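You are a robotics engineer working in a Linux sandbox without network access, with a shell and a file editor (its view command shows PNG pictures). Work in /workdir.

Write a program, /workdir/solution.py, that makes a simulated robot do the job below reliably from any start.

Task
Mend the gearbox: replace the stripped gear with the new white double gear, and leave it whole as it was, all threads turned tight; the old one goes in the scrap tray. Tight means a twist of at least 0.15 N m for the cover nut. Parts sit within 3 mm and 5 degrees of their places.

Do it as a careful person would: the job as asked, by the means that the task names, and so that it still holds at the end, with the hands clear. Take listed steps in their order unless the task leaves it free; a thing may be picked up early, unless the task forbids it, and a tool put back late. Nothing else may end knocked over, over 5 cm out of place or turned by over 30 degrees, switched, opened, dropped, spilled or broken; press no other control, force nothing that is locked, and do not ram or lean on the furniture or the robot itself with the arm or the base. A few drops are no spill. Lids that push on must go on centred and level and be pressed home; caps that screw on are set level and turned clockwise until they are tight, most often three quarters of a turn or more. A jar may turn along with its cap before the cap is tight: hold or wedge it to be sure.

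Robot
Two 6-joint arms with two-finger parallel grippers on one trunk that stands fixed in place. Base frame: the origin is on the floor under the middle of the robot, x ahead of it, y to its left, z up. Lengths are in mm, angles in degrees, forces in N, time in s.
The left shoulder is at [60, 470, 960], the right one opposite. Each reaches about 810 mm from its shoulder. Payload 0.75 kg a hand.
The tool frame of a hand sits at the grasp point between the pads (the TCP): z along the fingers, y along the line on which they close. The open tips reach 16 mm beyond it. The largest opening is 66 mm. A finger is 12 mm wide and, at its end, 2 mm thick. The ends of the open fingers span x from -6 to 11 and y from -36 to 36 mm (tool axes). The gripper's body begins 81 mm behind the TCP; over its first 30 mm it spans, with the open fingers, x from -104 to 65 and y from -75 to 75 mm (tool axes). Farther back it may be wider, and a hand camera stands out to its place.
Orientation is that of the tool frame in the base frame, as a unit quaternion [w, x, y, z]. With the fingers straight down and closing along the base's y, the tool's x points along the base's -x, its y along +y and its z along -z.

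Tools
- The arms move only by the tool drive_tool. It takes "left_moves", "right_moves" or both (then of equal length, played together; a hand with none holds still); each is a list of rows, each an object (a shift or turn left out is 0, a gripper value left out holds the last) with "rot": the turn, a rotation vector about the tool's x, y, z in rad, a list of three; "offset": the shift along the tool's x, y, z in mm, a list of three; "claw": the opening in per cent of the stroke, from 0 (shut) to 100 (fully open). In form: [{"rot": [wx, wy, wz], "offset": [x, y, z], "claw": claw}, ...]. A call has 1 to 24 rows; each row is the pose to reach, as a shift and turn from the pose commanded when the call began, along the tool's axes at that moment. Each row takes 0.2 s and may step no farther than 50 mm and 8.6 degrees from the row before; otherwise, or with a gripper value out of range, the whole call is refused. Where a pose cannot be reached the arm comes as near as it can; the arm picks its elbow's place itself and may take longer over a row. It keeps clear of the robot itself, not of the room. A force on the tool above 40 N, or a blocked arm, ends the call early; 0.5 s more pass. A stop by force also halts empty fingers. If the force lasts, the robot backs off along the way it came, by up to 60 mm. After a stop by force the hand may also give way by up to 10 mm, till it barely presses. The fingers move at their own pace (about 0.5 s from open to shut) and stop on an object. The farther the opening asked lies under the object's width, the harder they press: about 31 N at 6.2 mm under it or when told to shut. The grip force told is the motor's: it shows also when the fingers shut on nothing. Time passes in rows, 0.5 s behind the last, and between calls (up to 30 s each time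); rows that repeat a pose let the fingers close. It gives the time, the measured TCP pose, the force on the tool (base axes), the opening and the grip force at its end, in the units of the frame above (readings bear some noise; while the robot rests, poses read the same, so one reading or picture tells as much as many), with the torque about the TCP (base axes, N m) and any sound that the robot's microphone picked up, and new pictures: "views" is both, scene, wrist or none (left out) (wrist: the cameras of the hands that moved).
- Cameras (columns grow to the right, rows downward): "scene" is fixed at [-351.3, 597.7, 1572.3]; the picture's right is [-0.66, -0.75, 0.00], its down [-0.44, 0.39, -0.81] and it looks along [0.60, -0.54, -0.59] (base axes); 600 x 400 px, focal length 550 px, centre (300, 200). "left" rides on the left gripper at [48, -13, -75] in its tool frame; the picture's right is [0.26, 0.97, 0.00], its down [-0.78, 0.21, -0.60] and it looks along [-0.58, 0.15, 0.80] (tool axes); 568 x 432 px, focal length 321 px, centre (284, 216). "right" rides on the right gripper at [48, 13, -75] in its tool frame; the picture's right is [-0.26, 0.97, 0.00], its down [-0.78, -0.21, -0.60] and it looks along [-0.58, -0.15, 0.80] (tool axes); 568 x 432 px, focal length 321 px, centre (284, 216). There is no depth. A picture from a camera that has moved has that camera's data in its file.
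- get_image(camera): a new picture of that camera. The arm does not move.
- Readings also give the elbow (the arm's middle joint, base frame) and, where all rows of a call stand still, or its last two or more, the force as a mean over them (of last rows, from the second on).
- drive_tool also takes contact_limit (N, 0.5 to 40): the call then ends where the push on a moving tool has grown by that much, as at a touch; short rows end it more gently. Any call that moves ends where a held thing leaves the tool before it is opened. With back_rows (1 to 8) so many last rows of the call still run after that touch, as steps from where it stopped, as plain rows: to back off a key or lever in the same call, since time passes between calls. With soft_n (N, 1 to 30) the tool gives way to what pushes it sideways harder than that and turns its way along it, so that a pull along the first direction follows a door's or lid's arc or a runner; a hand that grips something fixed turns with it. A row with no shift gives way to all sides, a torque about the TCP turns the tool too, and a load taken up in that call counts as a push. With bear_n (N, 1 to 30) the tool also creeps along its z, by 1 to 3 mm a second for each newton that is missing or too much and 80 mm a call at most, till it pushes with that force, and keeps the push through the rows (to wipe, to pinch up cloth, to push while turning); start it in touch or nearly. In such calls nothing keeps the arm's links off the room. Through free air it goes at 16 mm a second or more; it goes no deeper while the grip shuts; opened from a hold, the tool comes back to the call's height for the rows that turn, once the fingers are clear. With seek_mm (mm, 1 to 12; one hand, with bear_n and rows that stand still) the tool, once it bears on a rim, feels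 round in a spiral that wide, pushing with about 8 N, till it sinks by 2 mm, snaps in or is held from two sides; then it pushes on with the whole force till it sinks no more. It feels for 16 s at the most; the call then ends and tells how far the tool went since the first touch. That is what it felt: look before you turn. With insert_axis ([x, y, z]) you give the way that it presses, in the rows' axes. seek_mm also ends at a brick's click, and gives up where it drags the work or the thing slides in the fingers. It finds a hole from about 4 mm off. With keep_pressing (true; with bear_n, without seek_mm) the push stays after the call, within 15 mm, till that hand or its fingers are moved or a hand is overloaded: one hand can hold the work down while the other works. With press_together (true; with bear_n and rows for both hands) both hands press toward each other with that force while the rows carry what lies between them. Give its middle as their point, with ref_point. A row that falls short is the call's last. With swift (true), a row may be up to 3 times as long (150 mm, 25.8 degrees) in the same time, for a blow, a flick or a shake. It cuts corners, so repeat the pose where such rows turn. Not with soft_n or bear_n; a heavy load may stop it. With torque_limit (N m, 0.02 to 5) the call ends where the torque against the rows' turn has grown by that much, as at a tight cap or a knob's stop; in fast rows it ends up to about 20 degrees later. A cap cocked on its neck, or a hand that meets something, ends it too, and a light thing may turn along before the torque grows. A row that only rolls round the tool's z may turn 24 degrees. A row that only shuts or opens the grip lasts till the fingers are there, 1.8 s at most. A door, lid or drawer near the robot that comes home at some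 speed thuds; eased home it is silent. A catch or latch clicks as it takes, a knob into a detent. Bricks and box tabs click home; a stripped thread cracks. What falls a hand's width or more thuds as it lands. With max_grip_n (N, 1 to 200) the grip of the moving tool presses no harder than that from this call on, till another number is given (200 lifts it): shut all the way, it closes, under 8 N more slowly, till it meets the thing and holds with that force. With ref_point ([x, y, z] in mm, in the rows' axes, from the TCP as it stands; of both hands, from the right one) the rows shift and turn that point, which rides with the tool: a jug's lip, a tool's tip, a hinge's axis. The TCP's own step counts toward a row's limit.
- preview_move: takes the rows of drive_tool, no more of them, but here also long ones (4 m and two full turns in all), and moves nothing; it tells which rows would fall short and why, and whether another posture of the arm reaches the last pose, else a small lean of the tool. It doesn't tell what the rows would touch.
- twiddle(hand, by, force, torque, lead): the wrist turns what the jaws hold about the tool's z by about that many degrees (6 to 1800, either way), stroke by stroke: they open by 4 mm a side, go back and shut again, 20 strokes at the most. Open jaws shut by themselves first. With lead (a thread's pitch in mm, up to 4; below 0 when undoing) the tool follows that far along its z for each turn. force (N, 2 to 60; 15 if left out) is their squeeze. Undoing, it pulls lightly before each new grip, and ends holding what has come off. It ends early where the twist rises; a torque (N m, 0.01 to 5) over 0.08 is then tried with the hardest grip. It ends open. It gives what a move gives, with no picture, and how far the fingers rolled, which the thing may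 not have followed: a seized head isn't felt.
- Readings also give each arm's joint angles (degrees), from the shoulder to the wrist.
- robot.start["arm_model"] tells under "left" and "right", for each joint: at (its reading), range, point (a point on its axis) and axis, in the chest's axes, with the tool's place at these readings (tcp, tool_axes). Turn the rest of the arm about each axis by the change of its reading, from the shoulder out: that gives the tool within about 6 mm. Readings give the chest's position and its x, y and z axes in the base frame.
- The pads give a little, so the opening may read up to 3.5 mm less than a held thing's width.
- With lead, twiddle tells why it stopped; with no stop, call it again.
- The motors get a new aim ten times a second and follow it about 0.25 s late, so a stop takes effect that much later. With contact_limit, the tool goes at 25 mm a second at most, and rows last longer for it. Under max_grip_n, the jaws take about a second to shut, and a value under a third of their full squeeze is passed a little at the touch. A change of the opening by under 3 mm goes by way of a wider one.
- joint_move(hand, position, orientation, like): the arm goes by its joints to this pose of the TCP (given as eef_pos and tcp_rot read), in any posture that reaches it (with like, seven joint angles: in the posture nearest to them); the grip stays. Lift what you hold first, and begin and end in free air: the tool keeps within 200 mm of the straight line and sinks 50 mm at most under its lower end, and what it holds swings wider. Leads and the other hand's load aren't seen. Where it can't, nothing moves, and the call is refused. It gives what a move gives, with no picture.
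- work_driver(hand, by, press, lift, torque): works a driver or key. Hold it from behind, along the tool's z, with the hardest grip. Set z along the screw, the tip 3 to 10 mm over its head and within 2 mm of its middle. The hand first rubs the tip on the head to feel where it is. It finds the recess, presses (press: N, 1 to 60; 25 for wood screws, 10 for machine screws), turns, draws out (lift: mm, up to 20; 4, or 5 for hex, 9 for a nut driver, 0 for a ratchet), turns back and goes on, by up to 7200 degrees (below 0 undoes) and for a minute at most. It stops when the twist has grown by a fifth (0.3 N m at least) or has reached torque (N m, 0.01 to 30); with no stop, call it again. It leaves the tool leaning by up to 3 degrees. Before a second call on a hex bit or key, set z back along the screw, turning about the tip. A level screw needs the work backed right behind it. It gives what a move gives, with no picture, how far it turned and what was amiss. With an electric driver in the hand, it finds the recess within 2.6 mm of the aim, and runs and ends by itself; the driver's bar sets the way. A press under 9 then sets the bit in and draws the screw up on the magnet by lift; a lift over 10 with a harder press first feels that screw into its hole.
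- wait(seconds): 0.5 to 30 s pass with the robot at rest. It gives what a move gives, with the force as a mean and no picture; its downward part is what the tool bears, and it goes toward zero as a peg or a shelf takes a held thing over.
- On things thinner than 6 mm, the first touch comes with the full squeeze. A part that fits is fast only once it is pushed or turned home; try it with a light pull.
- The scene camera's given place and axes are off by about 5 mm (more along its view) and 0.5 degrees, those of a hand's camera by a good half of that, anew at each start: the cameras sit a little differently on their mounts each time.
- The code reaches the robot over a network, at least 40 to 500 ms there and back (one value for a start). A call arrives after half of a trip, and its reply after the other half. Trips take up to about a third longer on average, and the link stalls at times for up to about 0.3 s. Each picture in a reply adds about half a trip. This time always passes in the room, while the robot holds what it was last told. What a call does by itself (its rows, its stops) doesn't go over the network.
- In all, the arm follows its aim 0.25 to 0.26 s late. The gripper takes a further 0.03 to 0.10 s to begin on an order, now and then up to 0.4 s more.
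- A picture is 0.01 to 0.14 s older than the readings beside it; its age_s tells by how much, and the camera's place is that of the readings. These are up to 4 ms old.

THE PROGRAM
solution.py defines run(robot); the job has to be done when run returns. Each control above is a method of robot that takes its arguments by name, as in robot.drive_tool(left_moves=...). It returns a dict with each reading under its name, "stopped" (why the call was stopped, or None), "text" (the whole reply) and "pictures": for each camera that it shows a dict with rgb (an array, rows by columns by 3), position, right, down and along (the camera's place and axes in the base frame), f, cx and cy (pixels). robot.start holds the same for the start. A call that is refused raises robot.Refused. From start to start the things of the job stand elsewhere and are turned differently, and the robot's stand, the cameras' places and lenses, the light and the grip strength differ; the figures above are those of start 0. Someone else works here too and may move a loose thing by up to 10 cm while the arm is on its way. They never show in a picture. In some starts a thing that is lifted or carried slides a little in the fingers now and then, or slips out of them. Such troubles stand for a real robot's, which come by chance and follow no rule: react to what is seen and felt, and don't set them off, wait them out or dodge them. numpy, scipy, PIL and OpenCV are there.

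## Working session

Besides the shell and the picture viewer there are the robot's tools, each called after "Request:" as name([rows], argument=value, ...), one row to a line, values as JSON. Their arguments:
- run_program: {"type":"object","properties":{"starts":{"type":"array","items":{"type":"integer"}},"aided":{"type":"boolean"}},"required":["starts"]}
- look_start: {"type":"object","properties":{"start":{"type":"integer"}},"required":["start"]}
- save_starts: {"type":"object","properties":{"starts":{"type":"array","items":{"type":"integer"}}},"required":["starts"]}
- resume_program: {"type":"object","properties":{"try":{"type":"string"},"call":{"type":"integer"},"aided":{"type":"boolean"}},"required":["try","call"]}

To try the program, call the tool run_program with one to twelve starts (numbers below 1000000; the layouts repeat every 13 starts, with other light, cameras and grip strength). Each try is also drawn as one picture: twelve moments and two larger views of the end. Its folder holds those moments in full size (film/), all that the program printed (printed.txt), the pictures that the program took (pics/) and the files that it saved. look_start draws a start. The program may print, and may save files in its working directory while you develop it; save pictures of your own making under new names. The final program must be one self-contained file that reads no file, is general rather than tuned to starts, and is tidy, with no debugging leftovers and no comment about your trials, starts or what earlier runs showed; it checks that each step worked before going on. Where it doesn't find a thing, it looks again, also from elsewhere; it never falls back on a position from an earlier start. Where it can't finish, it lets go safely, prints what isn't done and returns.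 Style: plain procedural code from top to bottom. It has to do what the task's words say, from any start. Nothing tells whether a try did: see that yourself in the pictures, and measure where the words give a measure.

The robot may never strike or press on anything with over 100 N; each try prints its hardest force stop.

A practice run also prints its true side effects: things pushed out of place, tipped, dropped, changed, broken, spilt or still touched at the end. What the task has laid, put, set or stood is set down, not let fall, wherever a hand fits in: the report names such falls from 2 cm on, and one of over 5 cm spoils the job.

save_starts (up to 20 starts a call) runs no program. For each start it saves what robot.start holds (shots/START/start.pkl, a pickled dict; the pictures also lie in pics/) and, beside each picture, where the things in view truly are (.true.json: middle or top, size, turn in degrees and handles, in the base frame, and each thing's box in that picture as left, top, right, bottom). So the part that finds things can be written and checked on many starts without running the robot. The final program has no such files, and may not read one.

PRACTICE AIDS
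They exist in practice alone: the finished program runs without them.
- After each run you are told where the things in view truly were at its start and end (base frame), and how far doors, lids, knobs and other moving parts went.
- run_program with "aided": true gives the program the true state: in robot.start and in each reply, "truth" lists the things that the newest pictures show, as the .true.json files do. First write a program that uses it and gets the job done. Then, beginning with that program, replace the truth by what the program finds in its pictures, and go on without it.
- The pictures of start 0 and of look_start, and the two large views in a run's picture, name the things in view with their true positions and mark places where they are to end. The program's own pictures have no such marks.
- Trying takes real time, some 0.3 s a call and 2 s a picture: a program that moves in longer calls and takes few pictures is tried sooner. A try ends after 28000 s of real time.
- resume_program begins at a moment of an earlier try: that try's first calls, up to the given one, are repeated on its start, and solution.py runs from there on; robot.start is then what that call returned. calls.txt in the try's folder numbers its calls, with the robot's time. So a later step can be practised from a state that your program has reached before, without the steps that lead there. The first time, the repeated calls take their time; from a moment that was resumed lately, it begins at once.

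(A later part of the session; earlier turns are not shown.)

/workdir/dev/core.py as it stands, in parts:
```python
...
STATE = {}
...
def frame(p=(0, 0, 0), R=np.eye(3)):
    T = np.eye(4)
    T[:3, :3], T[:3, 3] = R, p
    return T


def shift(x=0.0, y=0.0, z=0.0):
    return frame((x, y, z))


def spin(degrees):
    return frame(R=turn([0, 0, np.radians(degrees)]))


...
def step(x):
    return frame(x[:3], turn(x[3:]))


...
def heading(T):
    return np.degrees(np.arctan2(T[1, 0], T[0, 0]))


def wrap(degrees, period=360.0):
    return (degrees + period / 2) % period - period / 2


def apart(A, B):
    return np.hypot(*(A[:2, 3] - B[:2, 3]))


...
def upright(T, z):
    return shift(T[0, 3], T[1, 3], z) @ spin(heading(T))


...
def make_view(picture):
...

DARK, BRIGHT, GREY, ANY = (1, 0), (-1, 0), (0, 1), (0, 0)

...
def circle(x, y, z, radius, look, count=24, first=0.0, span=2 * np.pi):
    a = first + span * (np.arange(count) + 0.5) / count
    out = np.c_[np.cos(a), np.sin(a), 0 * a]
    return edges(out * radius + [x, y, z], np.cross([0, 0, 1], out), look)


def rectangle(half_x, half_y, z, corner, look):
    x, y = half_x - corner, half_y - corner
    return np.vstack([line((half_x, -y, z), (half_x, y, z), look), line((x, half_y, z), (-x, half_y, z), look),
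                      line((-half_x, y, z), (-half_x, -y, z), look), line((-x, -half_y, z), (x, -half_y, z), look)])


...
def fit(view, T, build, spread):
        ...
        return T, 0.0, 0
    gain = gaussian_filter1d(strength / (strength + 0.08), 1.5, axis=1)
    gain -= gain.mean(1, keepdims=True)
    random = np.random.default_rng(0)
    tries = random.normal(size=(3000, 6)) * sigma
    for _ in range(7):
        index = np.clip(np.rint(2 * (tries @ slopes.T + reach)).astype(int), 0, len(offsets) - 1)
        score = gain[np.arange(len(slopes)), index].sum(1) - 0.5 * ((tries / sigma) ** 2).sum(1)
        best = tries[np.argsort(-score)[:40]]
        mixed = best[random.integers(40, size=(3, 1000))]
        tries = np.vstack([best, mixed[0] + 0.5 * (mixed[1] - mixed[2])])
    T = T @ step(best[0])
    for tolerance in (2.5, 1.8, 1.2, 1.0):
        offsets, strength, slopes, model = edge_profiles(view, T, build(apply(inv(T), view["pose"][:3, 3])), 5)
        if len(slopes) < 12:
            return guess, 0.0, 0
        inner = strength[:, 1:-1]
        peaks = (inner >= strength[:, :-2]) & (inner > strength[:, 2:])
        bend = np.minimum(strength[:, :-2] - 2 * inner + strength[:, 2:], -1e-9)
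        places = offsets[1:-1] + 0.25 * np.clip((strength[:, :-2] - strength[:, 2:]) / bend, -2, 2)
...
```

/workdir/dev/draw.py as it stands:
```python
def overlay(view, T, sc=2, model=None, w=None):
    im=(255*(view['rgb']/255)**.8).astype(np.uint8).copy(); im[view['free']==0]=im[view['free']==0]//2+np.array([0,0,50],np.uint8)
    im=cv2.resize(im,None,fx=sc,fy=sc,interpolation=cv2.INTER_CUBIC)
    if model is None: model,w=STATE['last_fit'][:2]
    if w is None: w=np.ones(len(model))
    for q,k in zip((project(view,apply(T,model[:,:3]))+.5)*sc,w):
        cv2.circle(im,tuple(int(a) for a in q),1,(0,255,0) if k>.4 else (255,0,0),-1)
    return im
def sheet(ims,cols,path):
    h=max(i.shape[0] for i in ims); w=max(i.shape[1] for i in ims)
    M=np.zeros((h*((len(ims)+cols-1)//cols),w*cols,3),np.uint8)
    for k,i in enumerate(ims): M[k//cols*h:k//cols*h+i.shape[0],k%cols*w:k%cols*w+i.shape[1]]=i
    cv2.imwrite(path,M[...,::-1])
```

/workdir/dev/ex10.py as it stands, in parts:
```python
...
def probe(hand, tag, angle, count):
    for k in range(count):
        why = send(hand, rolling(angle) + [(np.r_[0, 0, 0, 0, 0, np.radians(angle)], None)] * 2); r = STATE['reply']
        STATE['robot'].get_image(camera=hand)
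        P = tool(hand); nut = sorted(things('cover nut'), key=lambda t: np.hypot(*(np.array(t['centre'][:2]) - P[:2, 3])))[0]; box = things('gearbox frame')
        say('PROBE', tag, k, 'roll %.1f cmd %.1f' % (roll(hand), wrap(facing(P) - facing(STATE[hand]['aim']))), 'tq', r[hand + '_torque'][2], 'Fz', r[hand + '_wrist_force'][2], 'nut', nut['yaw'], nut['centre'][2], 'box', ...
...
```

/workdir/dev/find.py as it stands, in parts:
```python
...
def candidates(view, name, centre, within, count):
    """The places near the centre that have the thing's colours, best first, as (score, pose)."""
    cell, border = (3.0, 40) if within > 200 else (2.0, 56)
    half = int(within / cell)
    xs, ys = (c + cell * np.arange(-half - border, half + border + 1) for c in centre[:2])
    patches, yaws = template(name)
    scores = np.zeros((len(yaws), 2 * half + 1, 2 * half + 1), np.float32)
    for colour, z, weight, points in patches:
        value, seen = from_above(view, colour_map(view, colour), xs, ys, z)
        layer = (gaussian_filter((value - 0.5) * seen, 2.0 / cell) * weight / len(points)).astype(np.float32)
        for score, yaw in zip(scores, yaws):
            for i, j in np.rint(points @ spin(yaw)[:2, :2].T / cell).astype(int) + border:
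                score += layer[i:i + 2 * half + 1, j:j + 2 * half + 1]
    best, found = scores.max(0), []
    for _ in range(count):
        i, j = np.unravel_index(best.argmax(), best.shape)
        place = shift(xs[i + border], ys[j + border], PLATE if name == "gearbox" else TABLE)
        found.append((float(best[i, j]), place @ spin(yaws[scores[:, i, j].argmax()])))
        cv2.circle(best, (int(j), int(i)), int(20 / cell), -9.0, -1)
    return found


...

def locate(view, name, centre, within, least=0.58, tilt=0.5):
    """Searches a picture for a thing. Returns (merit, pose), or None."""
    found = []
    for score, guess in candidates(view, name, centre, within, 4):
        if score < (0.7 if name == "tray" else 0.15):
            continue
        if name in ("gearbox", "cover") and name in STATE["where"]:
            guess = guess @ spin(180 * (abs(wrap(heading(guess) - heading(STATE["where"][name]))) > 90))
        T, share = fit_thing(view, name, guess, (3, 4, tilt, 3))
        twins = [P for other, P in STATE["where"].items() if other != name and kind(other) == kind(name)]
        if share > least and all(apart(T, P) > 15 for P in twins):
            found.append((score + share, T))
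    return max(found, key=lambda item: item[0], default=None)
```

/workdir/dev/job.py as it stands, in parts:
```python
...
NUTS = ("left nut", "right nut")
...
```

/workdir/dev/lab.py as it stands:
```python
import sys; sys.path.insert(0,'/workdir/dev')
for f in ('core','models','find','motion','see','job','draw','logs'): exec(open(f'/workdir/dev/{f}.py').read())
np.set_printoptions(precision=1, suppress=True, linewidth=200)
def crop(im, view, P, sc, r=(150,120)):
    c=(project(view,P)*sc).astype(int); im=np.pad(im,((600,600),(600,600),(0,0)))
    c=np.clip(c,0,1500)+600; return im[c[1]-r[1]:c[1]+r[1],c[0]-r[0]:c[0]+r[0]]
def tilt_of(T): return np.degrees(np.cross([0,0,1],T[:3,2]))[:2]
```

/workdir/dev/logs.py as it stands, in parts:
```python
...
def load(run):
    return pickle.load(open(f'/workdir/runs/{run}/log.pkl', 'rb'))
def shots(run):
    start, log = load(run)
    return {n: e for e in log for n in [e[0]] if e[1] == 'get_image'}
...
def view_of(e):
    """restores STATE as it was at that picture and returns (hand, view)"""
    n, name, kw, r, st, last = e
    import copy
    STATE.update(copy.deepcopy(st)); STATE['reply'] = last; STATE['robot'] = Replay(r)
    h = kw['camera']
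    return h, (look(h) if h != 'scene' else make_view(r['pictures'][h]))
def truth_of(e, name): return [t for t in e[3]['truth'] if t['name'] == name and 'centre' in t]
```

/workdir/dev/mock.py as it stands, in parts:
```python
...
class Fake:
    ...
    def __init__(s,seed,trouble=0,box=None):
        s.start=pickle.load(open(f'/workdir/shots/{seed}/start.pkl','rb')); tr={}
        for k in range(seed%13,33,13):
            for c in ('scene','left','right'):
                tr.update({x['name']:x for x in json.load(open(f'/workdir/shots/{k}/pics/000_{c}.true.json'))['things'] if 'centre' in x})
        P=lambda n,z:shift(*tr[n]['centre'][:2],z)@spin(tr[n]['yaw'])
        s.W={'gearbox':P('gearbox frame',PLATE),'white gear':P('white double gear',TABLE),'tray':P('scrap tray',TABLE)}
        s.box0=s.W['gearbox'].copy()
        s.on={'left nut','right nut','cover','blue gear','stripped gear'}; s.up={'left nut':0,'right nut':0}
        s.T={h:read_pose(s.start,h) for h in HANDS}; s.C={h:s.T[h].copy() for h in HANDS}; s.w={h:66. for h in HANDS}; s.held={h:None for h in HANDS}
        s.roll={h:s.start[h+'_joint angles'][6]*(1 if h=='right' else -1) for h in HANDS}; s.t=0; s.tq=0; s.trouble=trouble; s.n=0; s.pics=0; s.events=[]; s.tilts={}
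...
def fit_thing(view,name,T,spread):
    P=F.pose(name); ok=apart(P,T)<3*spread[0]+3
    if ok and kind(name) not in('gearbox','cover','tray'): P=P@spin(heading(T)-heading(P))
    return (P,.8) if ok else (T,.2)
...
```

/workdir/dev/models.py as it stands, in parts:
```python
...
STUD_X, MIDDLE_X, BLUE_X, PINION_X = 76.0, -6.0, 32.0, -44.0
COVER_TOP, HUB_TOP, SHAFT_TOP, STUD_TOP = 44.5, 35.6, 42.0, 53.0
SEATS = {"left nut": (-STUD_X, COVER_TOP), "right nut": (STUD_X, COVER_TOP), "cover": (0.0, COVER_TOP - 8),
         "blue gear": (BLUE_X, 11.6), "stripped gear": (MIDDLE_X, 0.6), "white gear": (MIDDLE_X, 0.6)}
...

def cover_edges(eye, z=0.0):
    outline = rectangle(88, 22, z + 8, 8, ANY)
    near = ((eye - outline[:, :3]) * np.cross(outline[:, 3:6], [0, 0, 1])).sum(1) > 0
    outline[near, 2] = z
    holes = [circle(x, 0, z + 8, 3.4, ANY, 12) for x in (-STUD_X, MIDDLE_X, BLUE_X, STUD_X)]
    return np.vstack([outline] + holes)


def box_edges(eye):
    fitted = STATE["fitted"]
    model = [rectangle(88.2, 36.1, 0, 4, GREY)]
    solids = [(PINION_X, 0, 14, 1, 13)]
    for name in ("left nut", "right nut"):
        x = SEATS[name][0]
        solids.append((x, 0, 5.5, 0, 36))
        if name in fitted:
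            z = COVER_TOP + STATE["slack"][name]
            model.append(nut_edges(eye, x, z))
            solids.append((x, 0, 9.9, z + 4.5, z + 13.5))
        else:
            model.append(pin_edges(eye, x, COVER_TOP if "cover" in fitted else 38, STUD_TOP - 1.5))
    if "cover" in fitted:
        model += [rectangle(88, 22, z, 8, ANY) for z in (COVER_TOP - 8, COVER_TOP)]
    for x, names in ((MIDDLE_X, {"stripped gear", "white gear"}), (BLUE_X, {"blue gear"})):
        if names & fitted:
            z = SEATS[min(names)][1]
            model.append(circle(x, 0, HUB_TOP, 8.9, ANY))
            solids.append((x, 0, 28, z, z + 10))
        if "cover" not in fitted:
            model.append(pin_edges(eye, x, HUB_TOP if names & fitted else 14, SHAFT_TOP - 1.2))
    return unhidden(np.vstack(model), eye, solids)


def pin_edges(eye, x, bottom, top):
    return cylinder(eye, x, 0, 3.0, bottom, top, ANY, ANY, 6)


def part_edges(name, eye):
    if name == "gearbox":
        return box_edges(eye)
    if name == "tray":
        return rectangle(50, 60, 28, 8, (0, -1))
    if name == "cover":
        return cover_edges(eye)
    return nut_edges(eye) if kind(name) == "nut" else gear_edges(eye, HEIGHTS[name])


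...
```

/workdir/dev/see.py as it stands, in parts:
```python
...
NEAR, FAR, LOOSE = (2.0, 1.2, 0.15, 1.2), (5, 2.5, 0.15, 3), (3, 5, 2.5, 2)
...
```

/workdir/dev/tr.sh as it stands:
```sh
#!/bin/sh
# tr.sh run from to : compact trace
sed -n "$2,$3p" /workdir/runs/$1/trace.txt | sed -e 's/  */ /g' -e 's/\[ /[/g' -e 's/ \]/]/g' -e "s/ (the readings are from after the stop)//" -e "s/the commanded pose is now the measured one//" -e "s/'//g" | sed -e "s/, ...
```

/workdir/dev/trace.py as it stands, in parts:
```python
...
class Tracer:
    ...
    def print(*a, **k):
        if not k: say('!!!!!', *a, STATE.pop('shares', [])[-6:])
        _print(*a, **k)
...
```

```bash
cd /workdir && dev/tr.sh 015_start14 1 14 150; dev/tr.sh 015_start24 20 36 150; cat > /tmp/t2.py <<'E'
exec(open('/workdir/dev/lab.py').read())
ims=[]
S=shots('015_start14'); print(list(S))
for n in list(S)[5:9]:
    h,v=view_of(S[n]); 
    if h=='scene': continue
    P=STATE['where']['gearbox']; c=candidates(v,'gearbox',P[:3,3],120,1)[0]
    T,sh=fit_thing(v,'gearbox',c[1],(3,4,2.5,3)); print(n,c[0],sh,STATE['last_fit'][1].mean()); ims.append(overlay(v,T,1.25))
S=shots('015_start24'); print(list(S))
for n in list(S)[9:12]:
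    h,v=view_of(S[n]); 
    P=STATE['where']['gearbox']
    T,sh=fit_thing(v,'gearbox',P,NEAR); print(n,sh,STATE['last_fit'][1].mean()); ims.append(overlay(v,T,1.25))
sheet([ims[0],ims[-3],ims[-2],ims[-1]],2,'/tmp/a.png')
E
python /tmp/t2.py
```

```text
 1 t=2 r survey<run [281. -197.5 1038.7] off [1. 2.5 -1.3] F [2.2, 5.9, 2.1] -0.03 w 65.9 0.0 roll 64.1 
 3 t=3 r survey<run [278.1 -203.1 1042.4] off [-1.9 -3.1 2.4] F [-3.6, -5.0, -4.1] 0.0 w 65.9 0.1 roll 50.9 
 5 t=6 r travel<retire [270.4 -398.6 1004.4] off [0.3 0.9 4.4] F [1.7, 0.6, 2.6] 0.01 w 65.9 0.0 roll 18.0 
 6 t=8 l survey<run [280.5 199.7 1038.1] off [0.5 -0.3 -1.9] F [2.9, -4.8, 2.0] 0.04 w 65.9 0.0 roll -64.0 
 8 t=9 l survey<run [278.8 202.1 1042.7] off [-1.2 2.1 2.7] F [-3.5, 5.0, -2.5] -0.01 w 65.9 0.0 roll -51.1 
 10 t=12 l travel<retire [269.9 399.7 1002.4] off [-0.2 0.2 2.4] F [1.8, -1.4, 2.9] -0.01 w 65.9 0.1 roll -18.1 
 #11 gearbox [340.5 14.6 769.] -68.5 [ge 0.29, ge 0.34] T(338 27 769 y-68 t0) 
 12 t=18 r travel<calibrate [336. 3. 926.8] off [2. -0. 8.8] F [1.7, 2.7, 3.1] 0.0 w 65.9 0.1 roll 0.2 
 14 t=21 r travel<search [317.5 -24.6 963.6] off [1.9 0.3 -9.4] F [6.7, 10.1, 1.2] 0.0 w 65.9 0.0 roll 0.1 
 #16 gearbox [338.2 13.9 769.] -68.6 [ge 0.26, ge 0.65] T(338 27 769 y-68 t0) 
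 17 t=24 r travel<calibrate [337. 13.2 908.5] off [1. 0.2 9.8] F [2.2, 1.9, 2.3] -0.02 w 65.9 0.0 roll -0.2 
 19 t=27 r travel<search [315. -24.4 961.7] off [0.5 1.5 -10.3] F [6.3, 10.0, 1.9] 0.01 w 65.9 0.1 roll -0.2 
 #21 gearbox [338.2 13.9 769.] -68.6 [ge 0.25, ge 0.65] T(338 27 769 y-68 t0) 
 22 t=30 r travel<calibrate [332.8 6.6 932.8] off [-0.4 2. 9.5] F [1.7, 2.1, 2.6] 0.04 w 65.9 0.0 roll 0.0 
 25 t=34 l travel<calibrate [413.5 -21.4 918.6] off [0.3 -0.3 10.1] F [1.2, -1.4, 1.7] 0.02 w 65.9 0.0 roll -0.0 
 #26 calibrate gearbox d [0. 0. -0.] tilt [-0.4 0.9] in tool [12.8 0.1 159.9] slack 0.0 [ge 0.23, ge 0.63] T(439 -57 769 y-121 t0) 
 27 t=36 l travel<calibrate [424.1 -40. 881.8] off [-0.4 -2.8 9.6] F [0.7, -2.1, 3.0] 0.0 w 65.9 0.1 roll 0.9 
 #28 calibrate gearbox d [0. 0. -0.] tilt [-0.1 0.] in tool [20.9 5.4 117.8] slack 0.0 [ge 0.19, ge 0.62] T(439 -57 769 y-121 t0) 
 calibrated left [1. -0.2 0.] [-2.7 -1.5 1.]
 #28 white gear [572.3 -115.3 721.2] -3.9 [wh 0.48, wh 0.29] T(574 -123 737 y71 t0) 
 #28 tray [598.7 76.1 716.] 36.7 [tr 0.86] T(591 72 734 y-144 t0) 
===== remove left nut
 29 t=43 l travel<retire [270.9 401.8 993.7] off [0.4 -0.4 3.5] F [0.5, -1.3, 2.7] 0.05 w 65.9 0.1 roll -16.1 
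 30 t=47 r travel<come_down [441.8 -53.5 876.9] off [2.8 0.4 7.] F [2.3, 2.1, 2.0] -0.02 w 65.9 0.0 roll -11.6 
 #31 gearbox [438.2 -57.2 764.6] -119.6 [ge 0.62] T(439 -57 769 y-121 t0) 
 32 t=48 r lower<come_down [440.8 -54.3 841.5] off [3.8 0.7 6.9] F [1.6, 1.9, 2.2] -0.01 w 65.9 0.1 roll -12.7 
 #33 gearbox [438.8 -57.5 764.3] -119.4 [ge 0.54, ge 0.54] T(439 -57 769 y-121 t0) 
 34 t=49 r lower<come_down [439.6 -55.3 818.6] off [3. 0.3 6.2] F [2.1, 1.2, 1.5] -0.01 w 65.9 0.0 roll -12.7 
 35 t=50 r relax<come_down [438.2 -54.9 816.8] off [-0.5 -1.7 -8.3] F [6.4, 5.4, -0.1] 0.0 w 65.9 0.1 roll -13.1 
 37 t=52 r lift<expect [438.3 -54. 846.4] off [-2.5 -3.1 -22.3] F [-0.2, 0.4, -3.5] -0.03 w 65.9 0.1 roll -13.1 
 38 t=54 r travel<search [404.6 -89.6 958.8] off [-0.3 1.8 -12.1] F [6.9, 8.5, 0.8] -0.02 w 65.9 0.1 roll -0.3 
[2, 4, 7, 9, 11, 13, 15, 16, 18, 20, 21, 23, 25, 26, 28, 30, 32, 33]
13 0.9059996008872986 0.5455324631440128 0.5455324631440128
15 1.0525822639465332 0.5701488370019725 0.5701488370019725
18 0.8351361751556396 0.3907026266335894 0.3907026266335894
[2, 4, 7, 9, 11, 13, 15, 17, 19, 21, 23, 26, 28, 31, 33, 36, 39, 41, 43, 46, 49, 51, 53, 56, 59, 61, 63, 66, 69, 71, 73, 76]
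21 0.6404117648932206 0.6404117648932206
23 0.628624070922845 0.670473109764919
26 0.6177874355285451 0.6177874355285451
```

View /tmp/a.png

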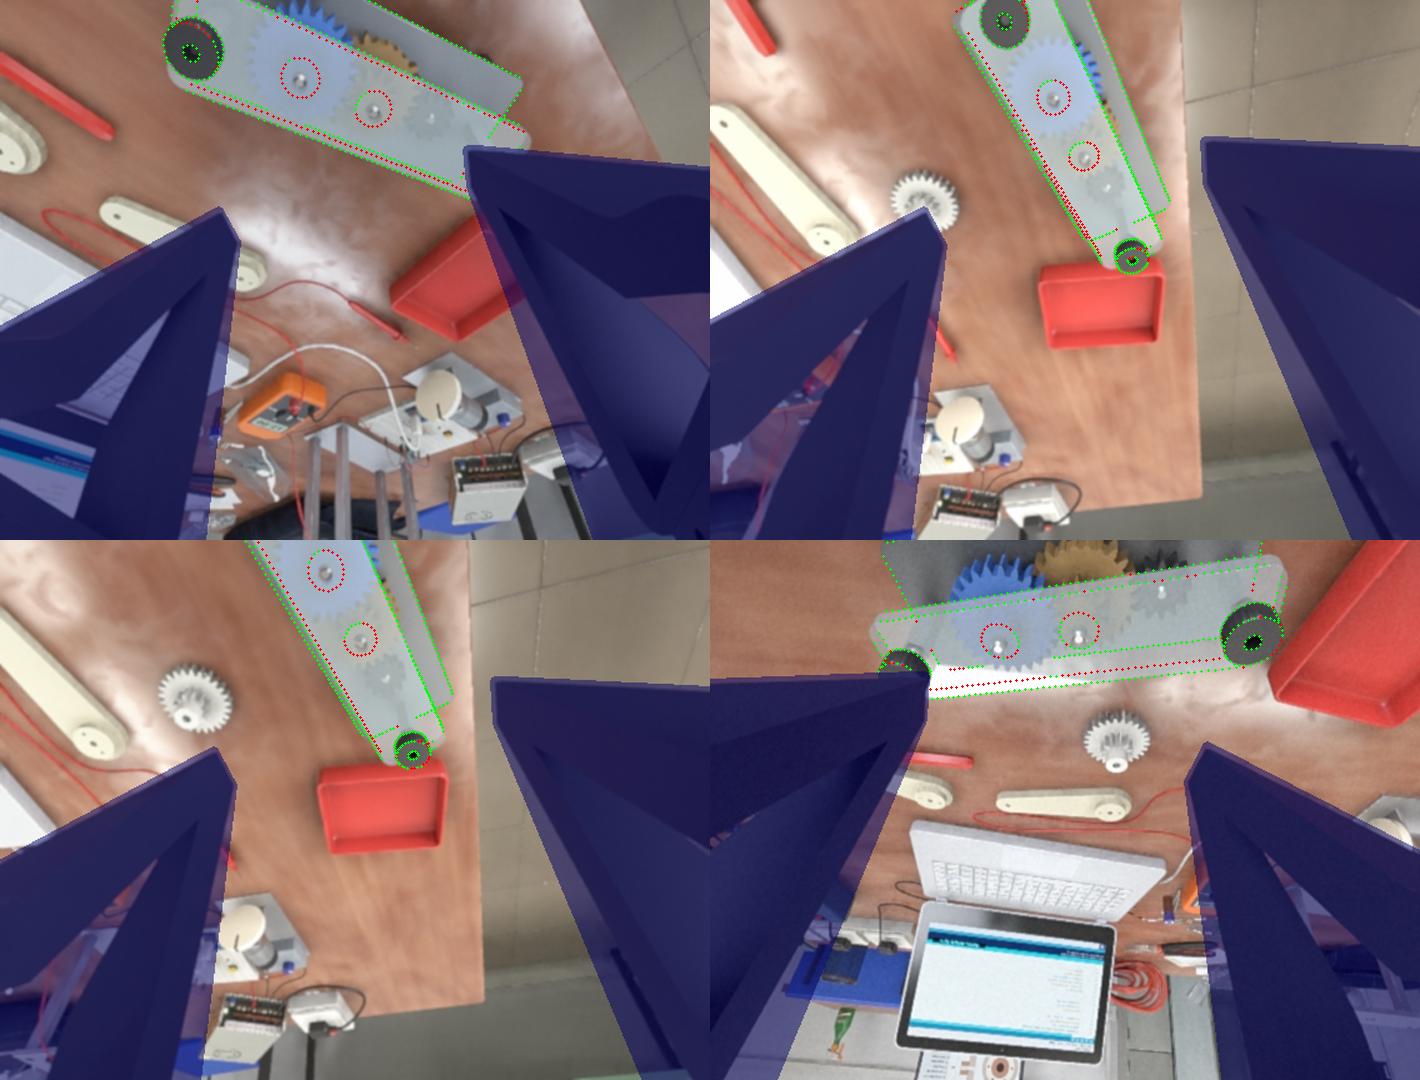

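```bash
cd /workdir
python - <<'E'
import re
p='/workdir/dev/models.py'; s=open(p).read()
s=s.replace('''def cover_edges(eye, z=0.0):
    outline = rectangle(88, 22, z + 8, 8, ANY)
    near = ((eye - outline[:, :3]) * np.cross(outline[:, 3:6], [0, 0, 1])).sum(1) > 0
    outline[near, 2] = z
    holes = [circle(x, 0, z + 8, 3.4, ANY, 12) for x in (-STUD_X, MIDDLE_X, BLUE_X, STUD_X)]
    return np.vstack([outline] + holes)
''','''def outline(eye, top, bottom):
    """The outline of a flat body, given its upper and lower rim: the lower one where that faces the eye."""
    near = [((eye - rim[:, :3]) * np.cross(rim[:, 3:6], [0, 0, 1])).sum(1) > 0 for rim in (top, bottom)]
    return np.vstack([top[~near[0]], bottom[near[1]]])


def cover_outline(eye, z):
    return outline(eye, rectangle(88, 22, z + 8, 8, ANY), rectangle(88, 22, z, 8, ANY))


def cover_edges(eye):
    holes = [circle(x, 0, 8, 3.4, ANY, 12) for x in (-STUD_X, MIDDLE_X, BLUE_X, STUD_X)]
    return np.vstack([cover_outline(eye, 0)] + holes)
''')
s=s.replace('''        model += [rectangle(88, 22, z, 8, ANY) for z in (COVER_TOP - 8, COVER_TOP)]
    for x, names in ((MIDDLE_X, {"stripped gear", "white gear"}), (BLUE_X, {"blue gear"})):
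        if names & fitted:
            z = SEATS[min(names)][1]
            model.append(circle(x, 0, HUB_TOP, 8.9, ANY))
            solids.append((x, 0, 28, z, z + 10))
        if "cover" not in fitted:
            model.append(pin_edges(eye, x, HUB_TOP if names & fitted else 14, SHAFT_TOP - 1.2))
''','''        model.append(cover_outline(eye, COVER_TOP - 8))
    for x, names in ((MIDDLE_X, {"stripped gear", "white gear"}), (BLUE_X, {"blue gear"})):
        if names & fitted:
            z = SEATS[min(names)][1]
            solids.append((x, 0, 28, z, z + 10))
        if "cover" not in fitted:
            model.append(pin_edges(eye, x, HUB_TOP if names & fitted else 14, SHAFT_TOP - 1.2))
            model += [circle(x, 0, HUB_TOP, 8.9, ANY)] * len(names & fitted)
''')
open(p,'w').write(s)
E
cat > /tmp/t3.py <<'E'
exec(open('/workdir/dev/lab.py').read())
rng=np.random.default_rng(1)
for run in ('015_start14','015_start24','015_start13','015_start16','015_start20','015_start15'):
    S=shots(run); out=[]; k=0
    ns=[n for n,e in S.items() if e[2]['camera']!='scene' and 'cover' in e[4]['fitted'] and 'gearbox' in e[4]['where'] and np.any(e[4][e[2]['camera']]['lean'])]
    for n in ns[::max(1,len(ns)//9)]:
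        h,v=view_of(S[n]); P=STATE['where']['gearbox']
        T,sh=fit_thing(v,'gearbox',P,FAR); m=len(STATE['last_fit'][0])
        a=rng.uniform(0,6.28); W=shift(35*np.cos(a),35*np.sin(a))@T; T2,s2=fit_thing(v,'gearbox',W,FAR)
        out.append('%d:%.2f(%d)/%.2f'%(n,sh,m,s2 if apart(T,T2)>3 else -1))
    print(run,*out)
E
python /tmp/t3.py
cat > /tmp/t4.py <<'E'
exec(open('/workdir/dev/lab.py').read())
ims=[]
for run,n in (('015_start22',229),('015_start15',241),('015_start13',None),('015_start16',None)):
    S=shots(run)
    if n is None: n=[k for k,e in S.items() if 'stripped gear' in e[4]['where']][0]
    h,v=view_of(S[n]); P=STATE['where']['tray']; T,sh=fit_thing(v,'tray',P,FAR); print(n,T[:3,3],sh)
    ims.append(crop(overlay(v,T,3),v,T[:3,3],3,(330,260)))
sheet(ims,2,'/tmp/a.png')
E
python /tmp/t4.py
```

```text
015_start14 30:0.80(257)/0.09 32:0.80(316)/0.14
015_start24 15:0.80(222)/0.18 19:0.81(233)/0.21 23:0.85(251)/0.12 31:0.80(240)/0.20 36:0.70(245)/0.09 41:0.80(236)/0.14 46:0.71(247)/0.03 51:0.81(236)/0.14 56:0.70(244)/0.03 61:0.81(235)/0.09 66:0.70(243)/0.07 71:0.82(236)/0.09 76:0.81(328)/0.15
015_start13 15:0.82(233)/0.34 55:0.80(200)/0.14 96:0.56(29)/0.13 130:0.73(149)/0.23 170:0.00(104)/0.00 340:0.00(41)/0.00 371:0.72(250)/0.18 410:0.69(140)/0.15 435:0.80(76)/0.24 463:0.71(158)/0.15
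015_start16 15:0.88(219)/0.04 49:0.82(184)/0.11 105:0.89(114)/0.08 140:0.83(148)/0.13 184:0.83(217)/0.32 378:0.82(120)/0.15 407:0.78(169)/0.14 445:0.00(128)/0.00 477:0.85(304)/0.19 529:0.72(165)/0.07
015_start20 15:0.77(237)/0.11 39:0.82(245)/0.07 54:0.84(134)/0.08 83:0.78(247)/0.20 102:0.76(238)/0.12 119:0.00(43)/0.00 131:0.83(236)/0.15 153:0.71(139)/0.11 170:0.66(139)/0.16 186:0.58(31)/0.14
015_start15 23:0.77(349)/0.15 62:0.82(206)/0.19 98:0.74(289)/0.06 144:0.69(140)/0.18 345:0.00(98)/0.00 377:0.76(317)/0.11 493:0.73(157)/0.02 564:0.00(129)/0.00 589:0.84(302)/0.14 630:0.84(168)/0.17
229 [522.2 172.3 718.3] 0.3499633130600039
241 [479.5 215.1 716.3] 0.9566816184048651
230 [472.6 216.1 723.6] 0.8799314959626191
238 [324.8 164.9 715.1] 0.9509704502698189
```

View /tmp/a.png

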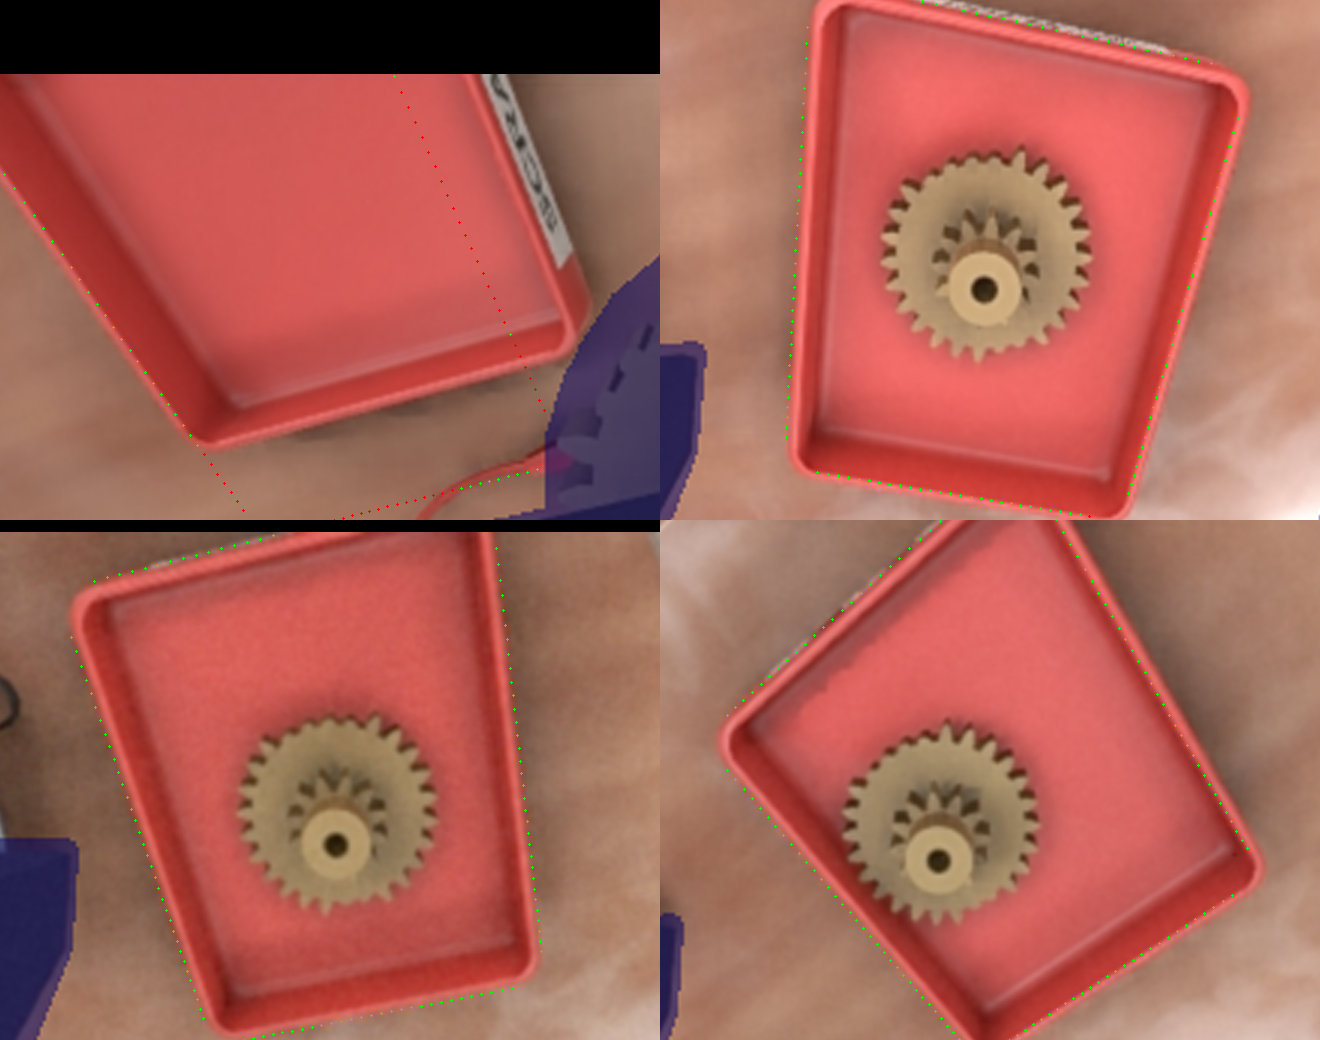

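```bash
cd /workdir && dev/tr.sh 015_start16 250 263 170 | cut -c1-150; python - <<'E'
p='/workdir/dev/models.py'; s=open(p).read()
s=s.replace('''        return rectangle(50, 60, 28, 8, (0, -1))''','''        return outline(eye, rectangle(49, 59, 28, 8, RED), rectangle(47, 57, 0, 8, RED))''')
s=s.replace("rectangle(49, 59, 28, 8, RED), rectangle(47, 57, 0, 8, RED)","rectangle(*TS[:2], 28, 8, RED), rectangle(*TS[2:], 0, 8, RED)")
open(p,'w').write(s)
p='/workdir/dev/core.py'; s=open(p).read()
s=s.replace("DARK, BRIGHT, GREY, ANY = (1, 0), (-1, 0), (0, 1), (0, 0)","DARK, BRIGHT, GREY, RED, ANY = (1, 0), (-1, 0), (0, 1), (0, -1), (0, 0)")
open(p,'w').write(s)
E
cat > /tmp/t4.py <<'E'
exec(open('/workdir/dev/lab.py').read())
V=[]
for run in ('015_start15','015_start13','015_start16'):
    S=shots(run)
    for n in [k for k,e in S.items() if 'stripped gear' in e[4]['where']][:1]+[k for k,e in S.items() if e[2]['camera']=='scene'][:1]:
        h,v=view_of(S[n]); t=truth_of(S[n],'scrap tray')[0]; V.append((v,shift(*t['centre'][:2],720)@spin(t['yaw']),h))
for TS in ((50,60,47,57),(49,59,47,57),(48,58,47,57),(47,57,47,57),(48,58,46,56),(47,57,45,55)):
    o=[]
    for v,P,h in V:
        c=candidates(v,'tray',P[:3,3],100,1)[0][1]; c=upright(frame(c[:3,3])@spin(heading(P)),720)
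        T,sh=fit_thing(v,'tray',c,(3,8,.2,3)); o.append('%s %.1f %.2f'%(h[0],T[2,3]-720,sh))
    print(TS,o)
E
python /tmp/t4.py
```

```text
226 t=348 l lift<take_off [421.3 -17.2 862.4] off [-4.9 5.7 -27.1] F [1.0, -1.5, -4.0] 0.01 w 16.6 33.0 roll -0.3 
 #227 take_off gearbox d [-0.4 -0.1 -0.1] tilt [-0.1 -0.7] in tool [15.1 -2.9 95.2] slack 0.0 [st 0.80, ge 0.93] T(417 -29 769 y-90 t0) 
 #227 gearbox [420.8 -21. 766.7] -90.8 [ge 0.91] T(417 -29 769 y-90 t0) grip [10.9 0.1 41.] rel [-0.5 -1.7 52.7] tilt [-0.3 -0.1] H(418 -23 837 y-90 t
228 t=351 l travel<search [401.3 272.8 931.1] off [-3.6 0.2 2.8] F [1.6, -0.6, 2.8] 0.05 w 16.6 32.9 roll 17.5 
 #230 tray [320.2 149.9 716.] -89.7 [st 0.79, tr 0.82] T(321 159 734 y-89 t0) grip [10.8 0.2 41.2] H(395 270 905 y-85 t10)
231 t=354 l travel<scrap [326.7 144.3 810.5] off [0.8 -2.7 6.8] F [1.6, 0.6, 2.4] 0.03 w 16.6 33.3 roll -2.0 
233 t=358 l touch_down<scrap [324.4 144.7 767.1] off [0. 0. 0.] F [-0.1, -0.9, 0.8] -0.02 w 16.6 32.8 roll -0.6 stopped in row 11 (left hand): the for
234 t=358 l relax<let_go [324. 145.2 767.1] off [-1.1 1.4 -2.6] F [1.4, -2.1, 0.6] -0.02 w 16.6 32.9 roll -0.5 
235 t=359 l set_claw<let_go [324.1 145. 767.1] off [-1. 1.2 -2.6] F [2.8, -3.2, 0.2] -0.01 w 32.6 0.0 roll -0.4 
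236 t=361 l lift<let_go [323.6 145.9 803.7] off [-4.7 6.1 -12.6] F [-0.9, 0.3, -3.7] -0.02 w 32.6 0.1 roll -0.4 
237 t=364 l travel<search [302.8 172.7 932.5] off [0.4 -0.8 7.3] F [0.8, 0.5, 2.3] -0.05 w 65.6 0.1 roll -0.8 
 #238 tray [327.7 168.3 716.] -89.4 [st 0.81, tr 0.96] T(322 159 734 y-89 t0) 
 #239 stripped gear [323.7 147.8 724.] -54.1 [st 0.85] T(321 140 741 y-88 t0) 
 truth frame 417 -29 769 y-90 t0; inion 418 15 772 y-91 t0; gear 311 -82 737 y-177 t0; gear 315 -191 732 y-93 t0; cover 365 -321 724 y152 t0; r nut 28
(50, 60, 47, 57) ['l -11.7 0.87', 's -15.6 0.93', 'l -5.5 0.87', 's -7.8 0.92', 'l -6.3 0.94', 's -12.3 0.77']
(49, 59, 47, 57) ['l -6.8 0.95', 's -5.8 0.96', 'l 1.6 0.94', 's -1.7 0.91', 'l -6.6 0.89', 's -8.6 0.76']
(48, 58, 47, 57) ['l -3.1 0.92', 's 4.3 0.97', 'l -2.6 0.95', 's 4.3 0.90', 'l -2.8 0.96', 's -4.8 0.76']
(47, 57, 47, 57) ['l 3.1 0.94', 's 14.3 0.97', 'l 1.3 0.87', 's 10.1 0.89', 'l 1.0 0.91', 's -1.1 0.76']
(48, 58, 46, 56) ['l -2.1 0.95', 's 7.5 0.95', 'l -2.8 0.88', 's 10.1 0.89', 'l -1.7 0.92', 's -1.6 0.78']
(47, 57, 45, 55) ['l 1.8 0.84', 's 20.6 0.93', 'l 2.3 0.87', 's 21.2 0.86', 'l 1.9 0.85', 's 5.2 0.79']
```

```bash
cd /workdir && python - <<'E'
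p='/workdir/dev/models.py'; s=open(p).read()
s=s.replace("outline(eye, rectangle(*TS[:2], 28, 8, RED), rectangle(*TS[2:], 0, 8, RED))","outline(eye, rectangle(47.6, 57.6, 28, 8, RED), rectangle(47, 57, 0, 8, RED))")
open(p,'w').write(s)
p='/workdir/dev/find.py'; s=open(p).read()
s=s.replace('''        if score < (0.7 if name == "tray" else 0.15):
            continue
        if name in ("gearbox", "cover") and name in STATE["where"]:
            guess = guess @ spin(180 * (abs(wrap(heading(guess) - heading(STATE["where"][name]))) > 90))
        T, share = fit_thing(view, name, guess, (3, 4, tilt, 3))
''','''        if score < (0.4 if name == "tray" else 0.15):
            continue
        if name in ("gearbox", "cover") and name in STATE["where"]:
            guess = guess @ spin(180 * (abs(wrap(heading(guess) - heading(STATE["where"][name]))) > 90))
        guesses = [guess, guess @ spin(90)] if name == "tray" else [guess]
        T, share = best(fit_thing(view, name, P, (5 if name == "tray" else 3, 4, tilt, 3)) for P in guesses)
''')
s=s.replace('''def locate(view,''','''def best(fits):
    return max(fits, key=lambda item: item[1])


def locate(view,''')
s=s.replace("    best, found = scores.max(0), []","    peaks, found = scores.max(0), []").replace("np.unravel_index(best.argmax(), best.shape)","np.unravel_index(peaks.argmax(), peaks.shape)").replace("float(best[i, j])","float(peaks[i, j])").replace("cv2.circle(best,","cv2.circle(peaks,")
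open(p,'w').write(s)
p='/workdir/dev/core.py'; s=open(p).read()
s=s.replace("""        best = tries[np.argsort(-score)[:40]]
        mixed = best[random.integers(40, size=(3, 1000))]
        tries = np.vstack([best, mixed[0] + 0.5 * (mixed[1] - mixed[2])])
    T = T @ step(best[0])""","""        kept = tries[np.argsort(-score)[:40]]
        mixed = kept[random.integers(40, size=(3, 1000))]
        tries = np.vstack([kept, mixed[0] + 0.5 * (mixed[1] - mixed[2])])
    T = T @ step(kept[0])""")
open(p,'w').write(s)
E
cat > /tmp/t5.py <<'E'
exec(open('/workdir/dev/lab.py').read())
import json
def truth(seed,name):
    for k in range(seed%13,33,13):
        for c in ('scene','left','right'):
            for x in json.load(open(f'/workdir/shots/{k}/pics/000_{c}.true.json'))['things']:
                if x['name']==name and 'centre' in x: return x
TN={'tray':'scrap tray','gearbox':'gearbox frame'}
def report(tag,v,seed,name):
    t=truth(seed,TN[name]); o=[]
    for score,g in candidates(v,name,(450,0),420,4):
        if score<(0.4 if name=='tray' else .15): continue
        T,sh=best(fit_thing(v,name,P,(5 if name=='tray' else 3,4,.5 if 's' in tag[-1] else 2,3)) for P in ([g,g@spin(90)] if name=='tray' else [g]))
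        d=np.hypot(*(T[:2,3]-t['centre'][:2])); a=wrap(heading(T)-t['yaw'],180 if name=='tray' else 360)
        o.append((d<35 and abs(a)<10,score,sh))
    return o
for name in ('tray','gearbox'):
  right=[];wrong=[];none=[]
  for seed in range(33):
    st=pickle.load(open(f'/workdir/shots/{seed}/start.pkl','rb')); STATE.update(where={},fitted={*NUTS,'cover','blue gear','stripped gear'},slack=dict.fromkeys(NUTS,0.))
    o=report('s',make_view(st['pictures']['scene']),seed,name)
    r=[x for x in o if x[0]]; right+=[(round(max(r,key=lambda x:x[2])[2],2),seed)] if r else []; none+=[] if r else [seed]; wrong+=[(round(x[2],2),round(x[1],2),seed) for x in o if not x[0]]
  print(name,'right',sorted(right)[:12],'\n wrong',sorted(wrong)[::-1][:8],'\n none',none)
E
time python /tmp/t5.py 2>&1 | sed 's/np.float64//g'
```

```text
tray right [((0.68), 0), ((0.72), 22), ((0.74), 25), ((0.75), 8), ((0.76), 16), ((0.76), 26), ((0.78), 27), ((0.82), 23), ((0.85), 30), ((0.86), 17), ((0.86), 31), ((0.87), 9)] 
 wrong [((0.66), 0.63, 5), ((0.63), 0.55, 18), ((0.59), 0.58, 0), ((0.57), 0.56, 2), ((0.55), 0.63, 20), ((0.53), 0.61, 31), ((0.49), 0.85, 22), ((0.39), 0.63, 0)] 
 none []
gearbox right [((0.72), 19), ((0.72), 31), ((0.74), 18), ((0.79), 9), ((0.79), 14), ((0.79), 24), ((0.8), 22), ((0.8), 25), ((0.81), 23), ((0.82), 10), ((0.82), 11), ((0.83), 6)] 
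 wrong [((0.55), 0.39, 26), ((0.54), 0.6, 14), ((0.51), 0.73, 27), ((0.47), 0.68, 27), ((0.46), 0.56, 16), ((0.43), 0.83, 22), ((0.43), 0.72, 22), ((0.43), 0.72, 2)] 
 none [16, 29]
real	0m21.896s
user	0m37.075s
sys	0m0.987s
```

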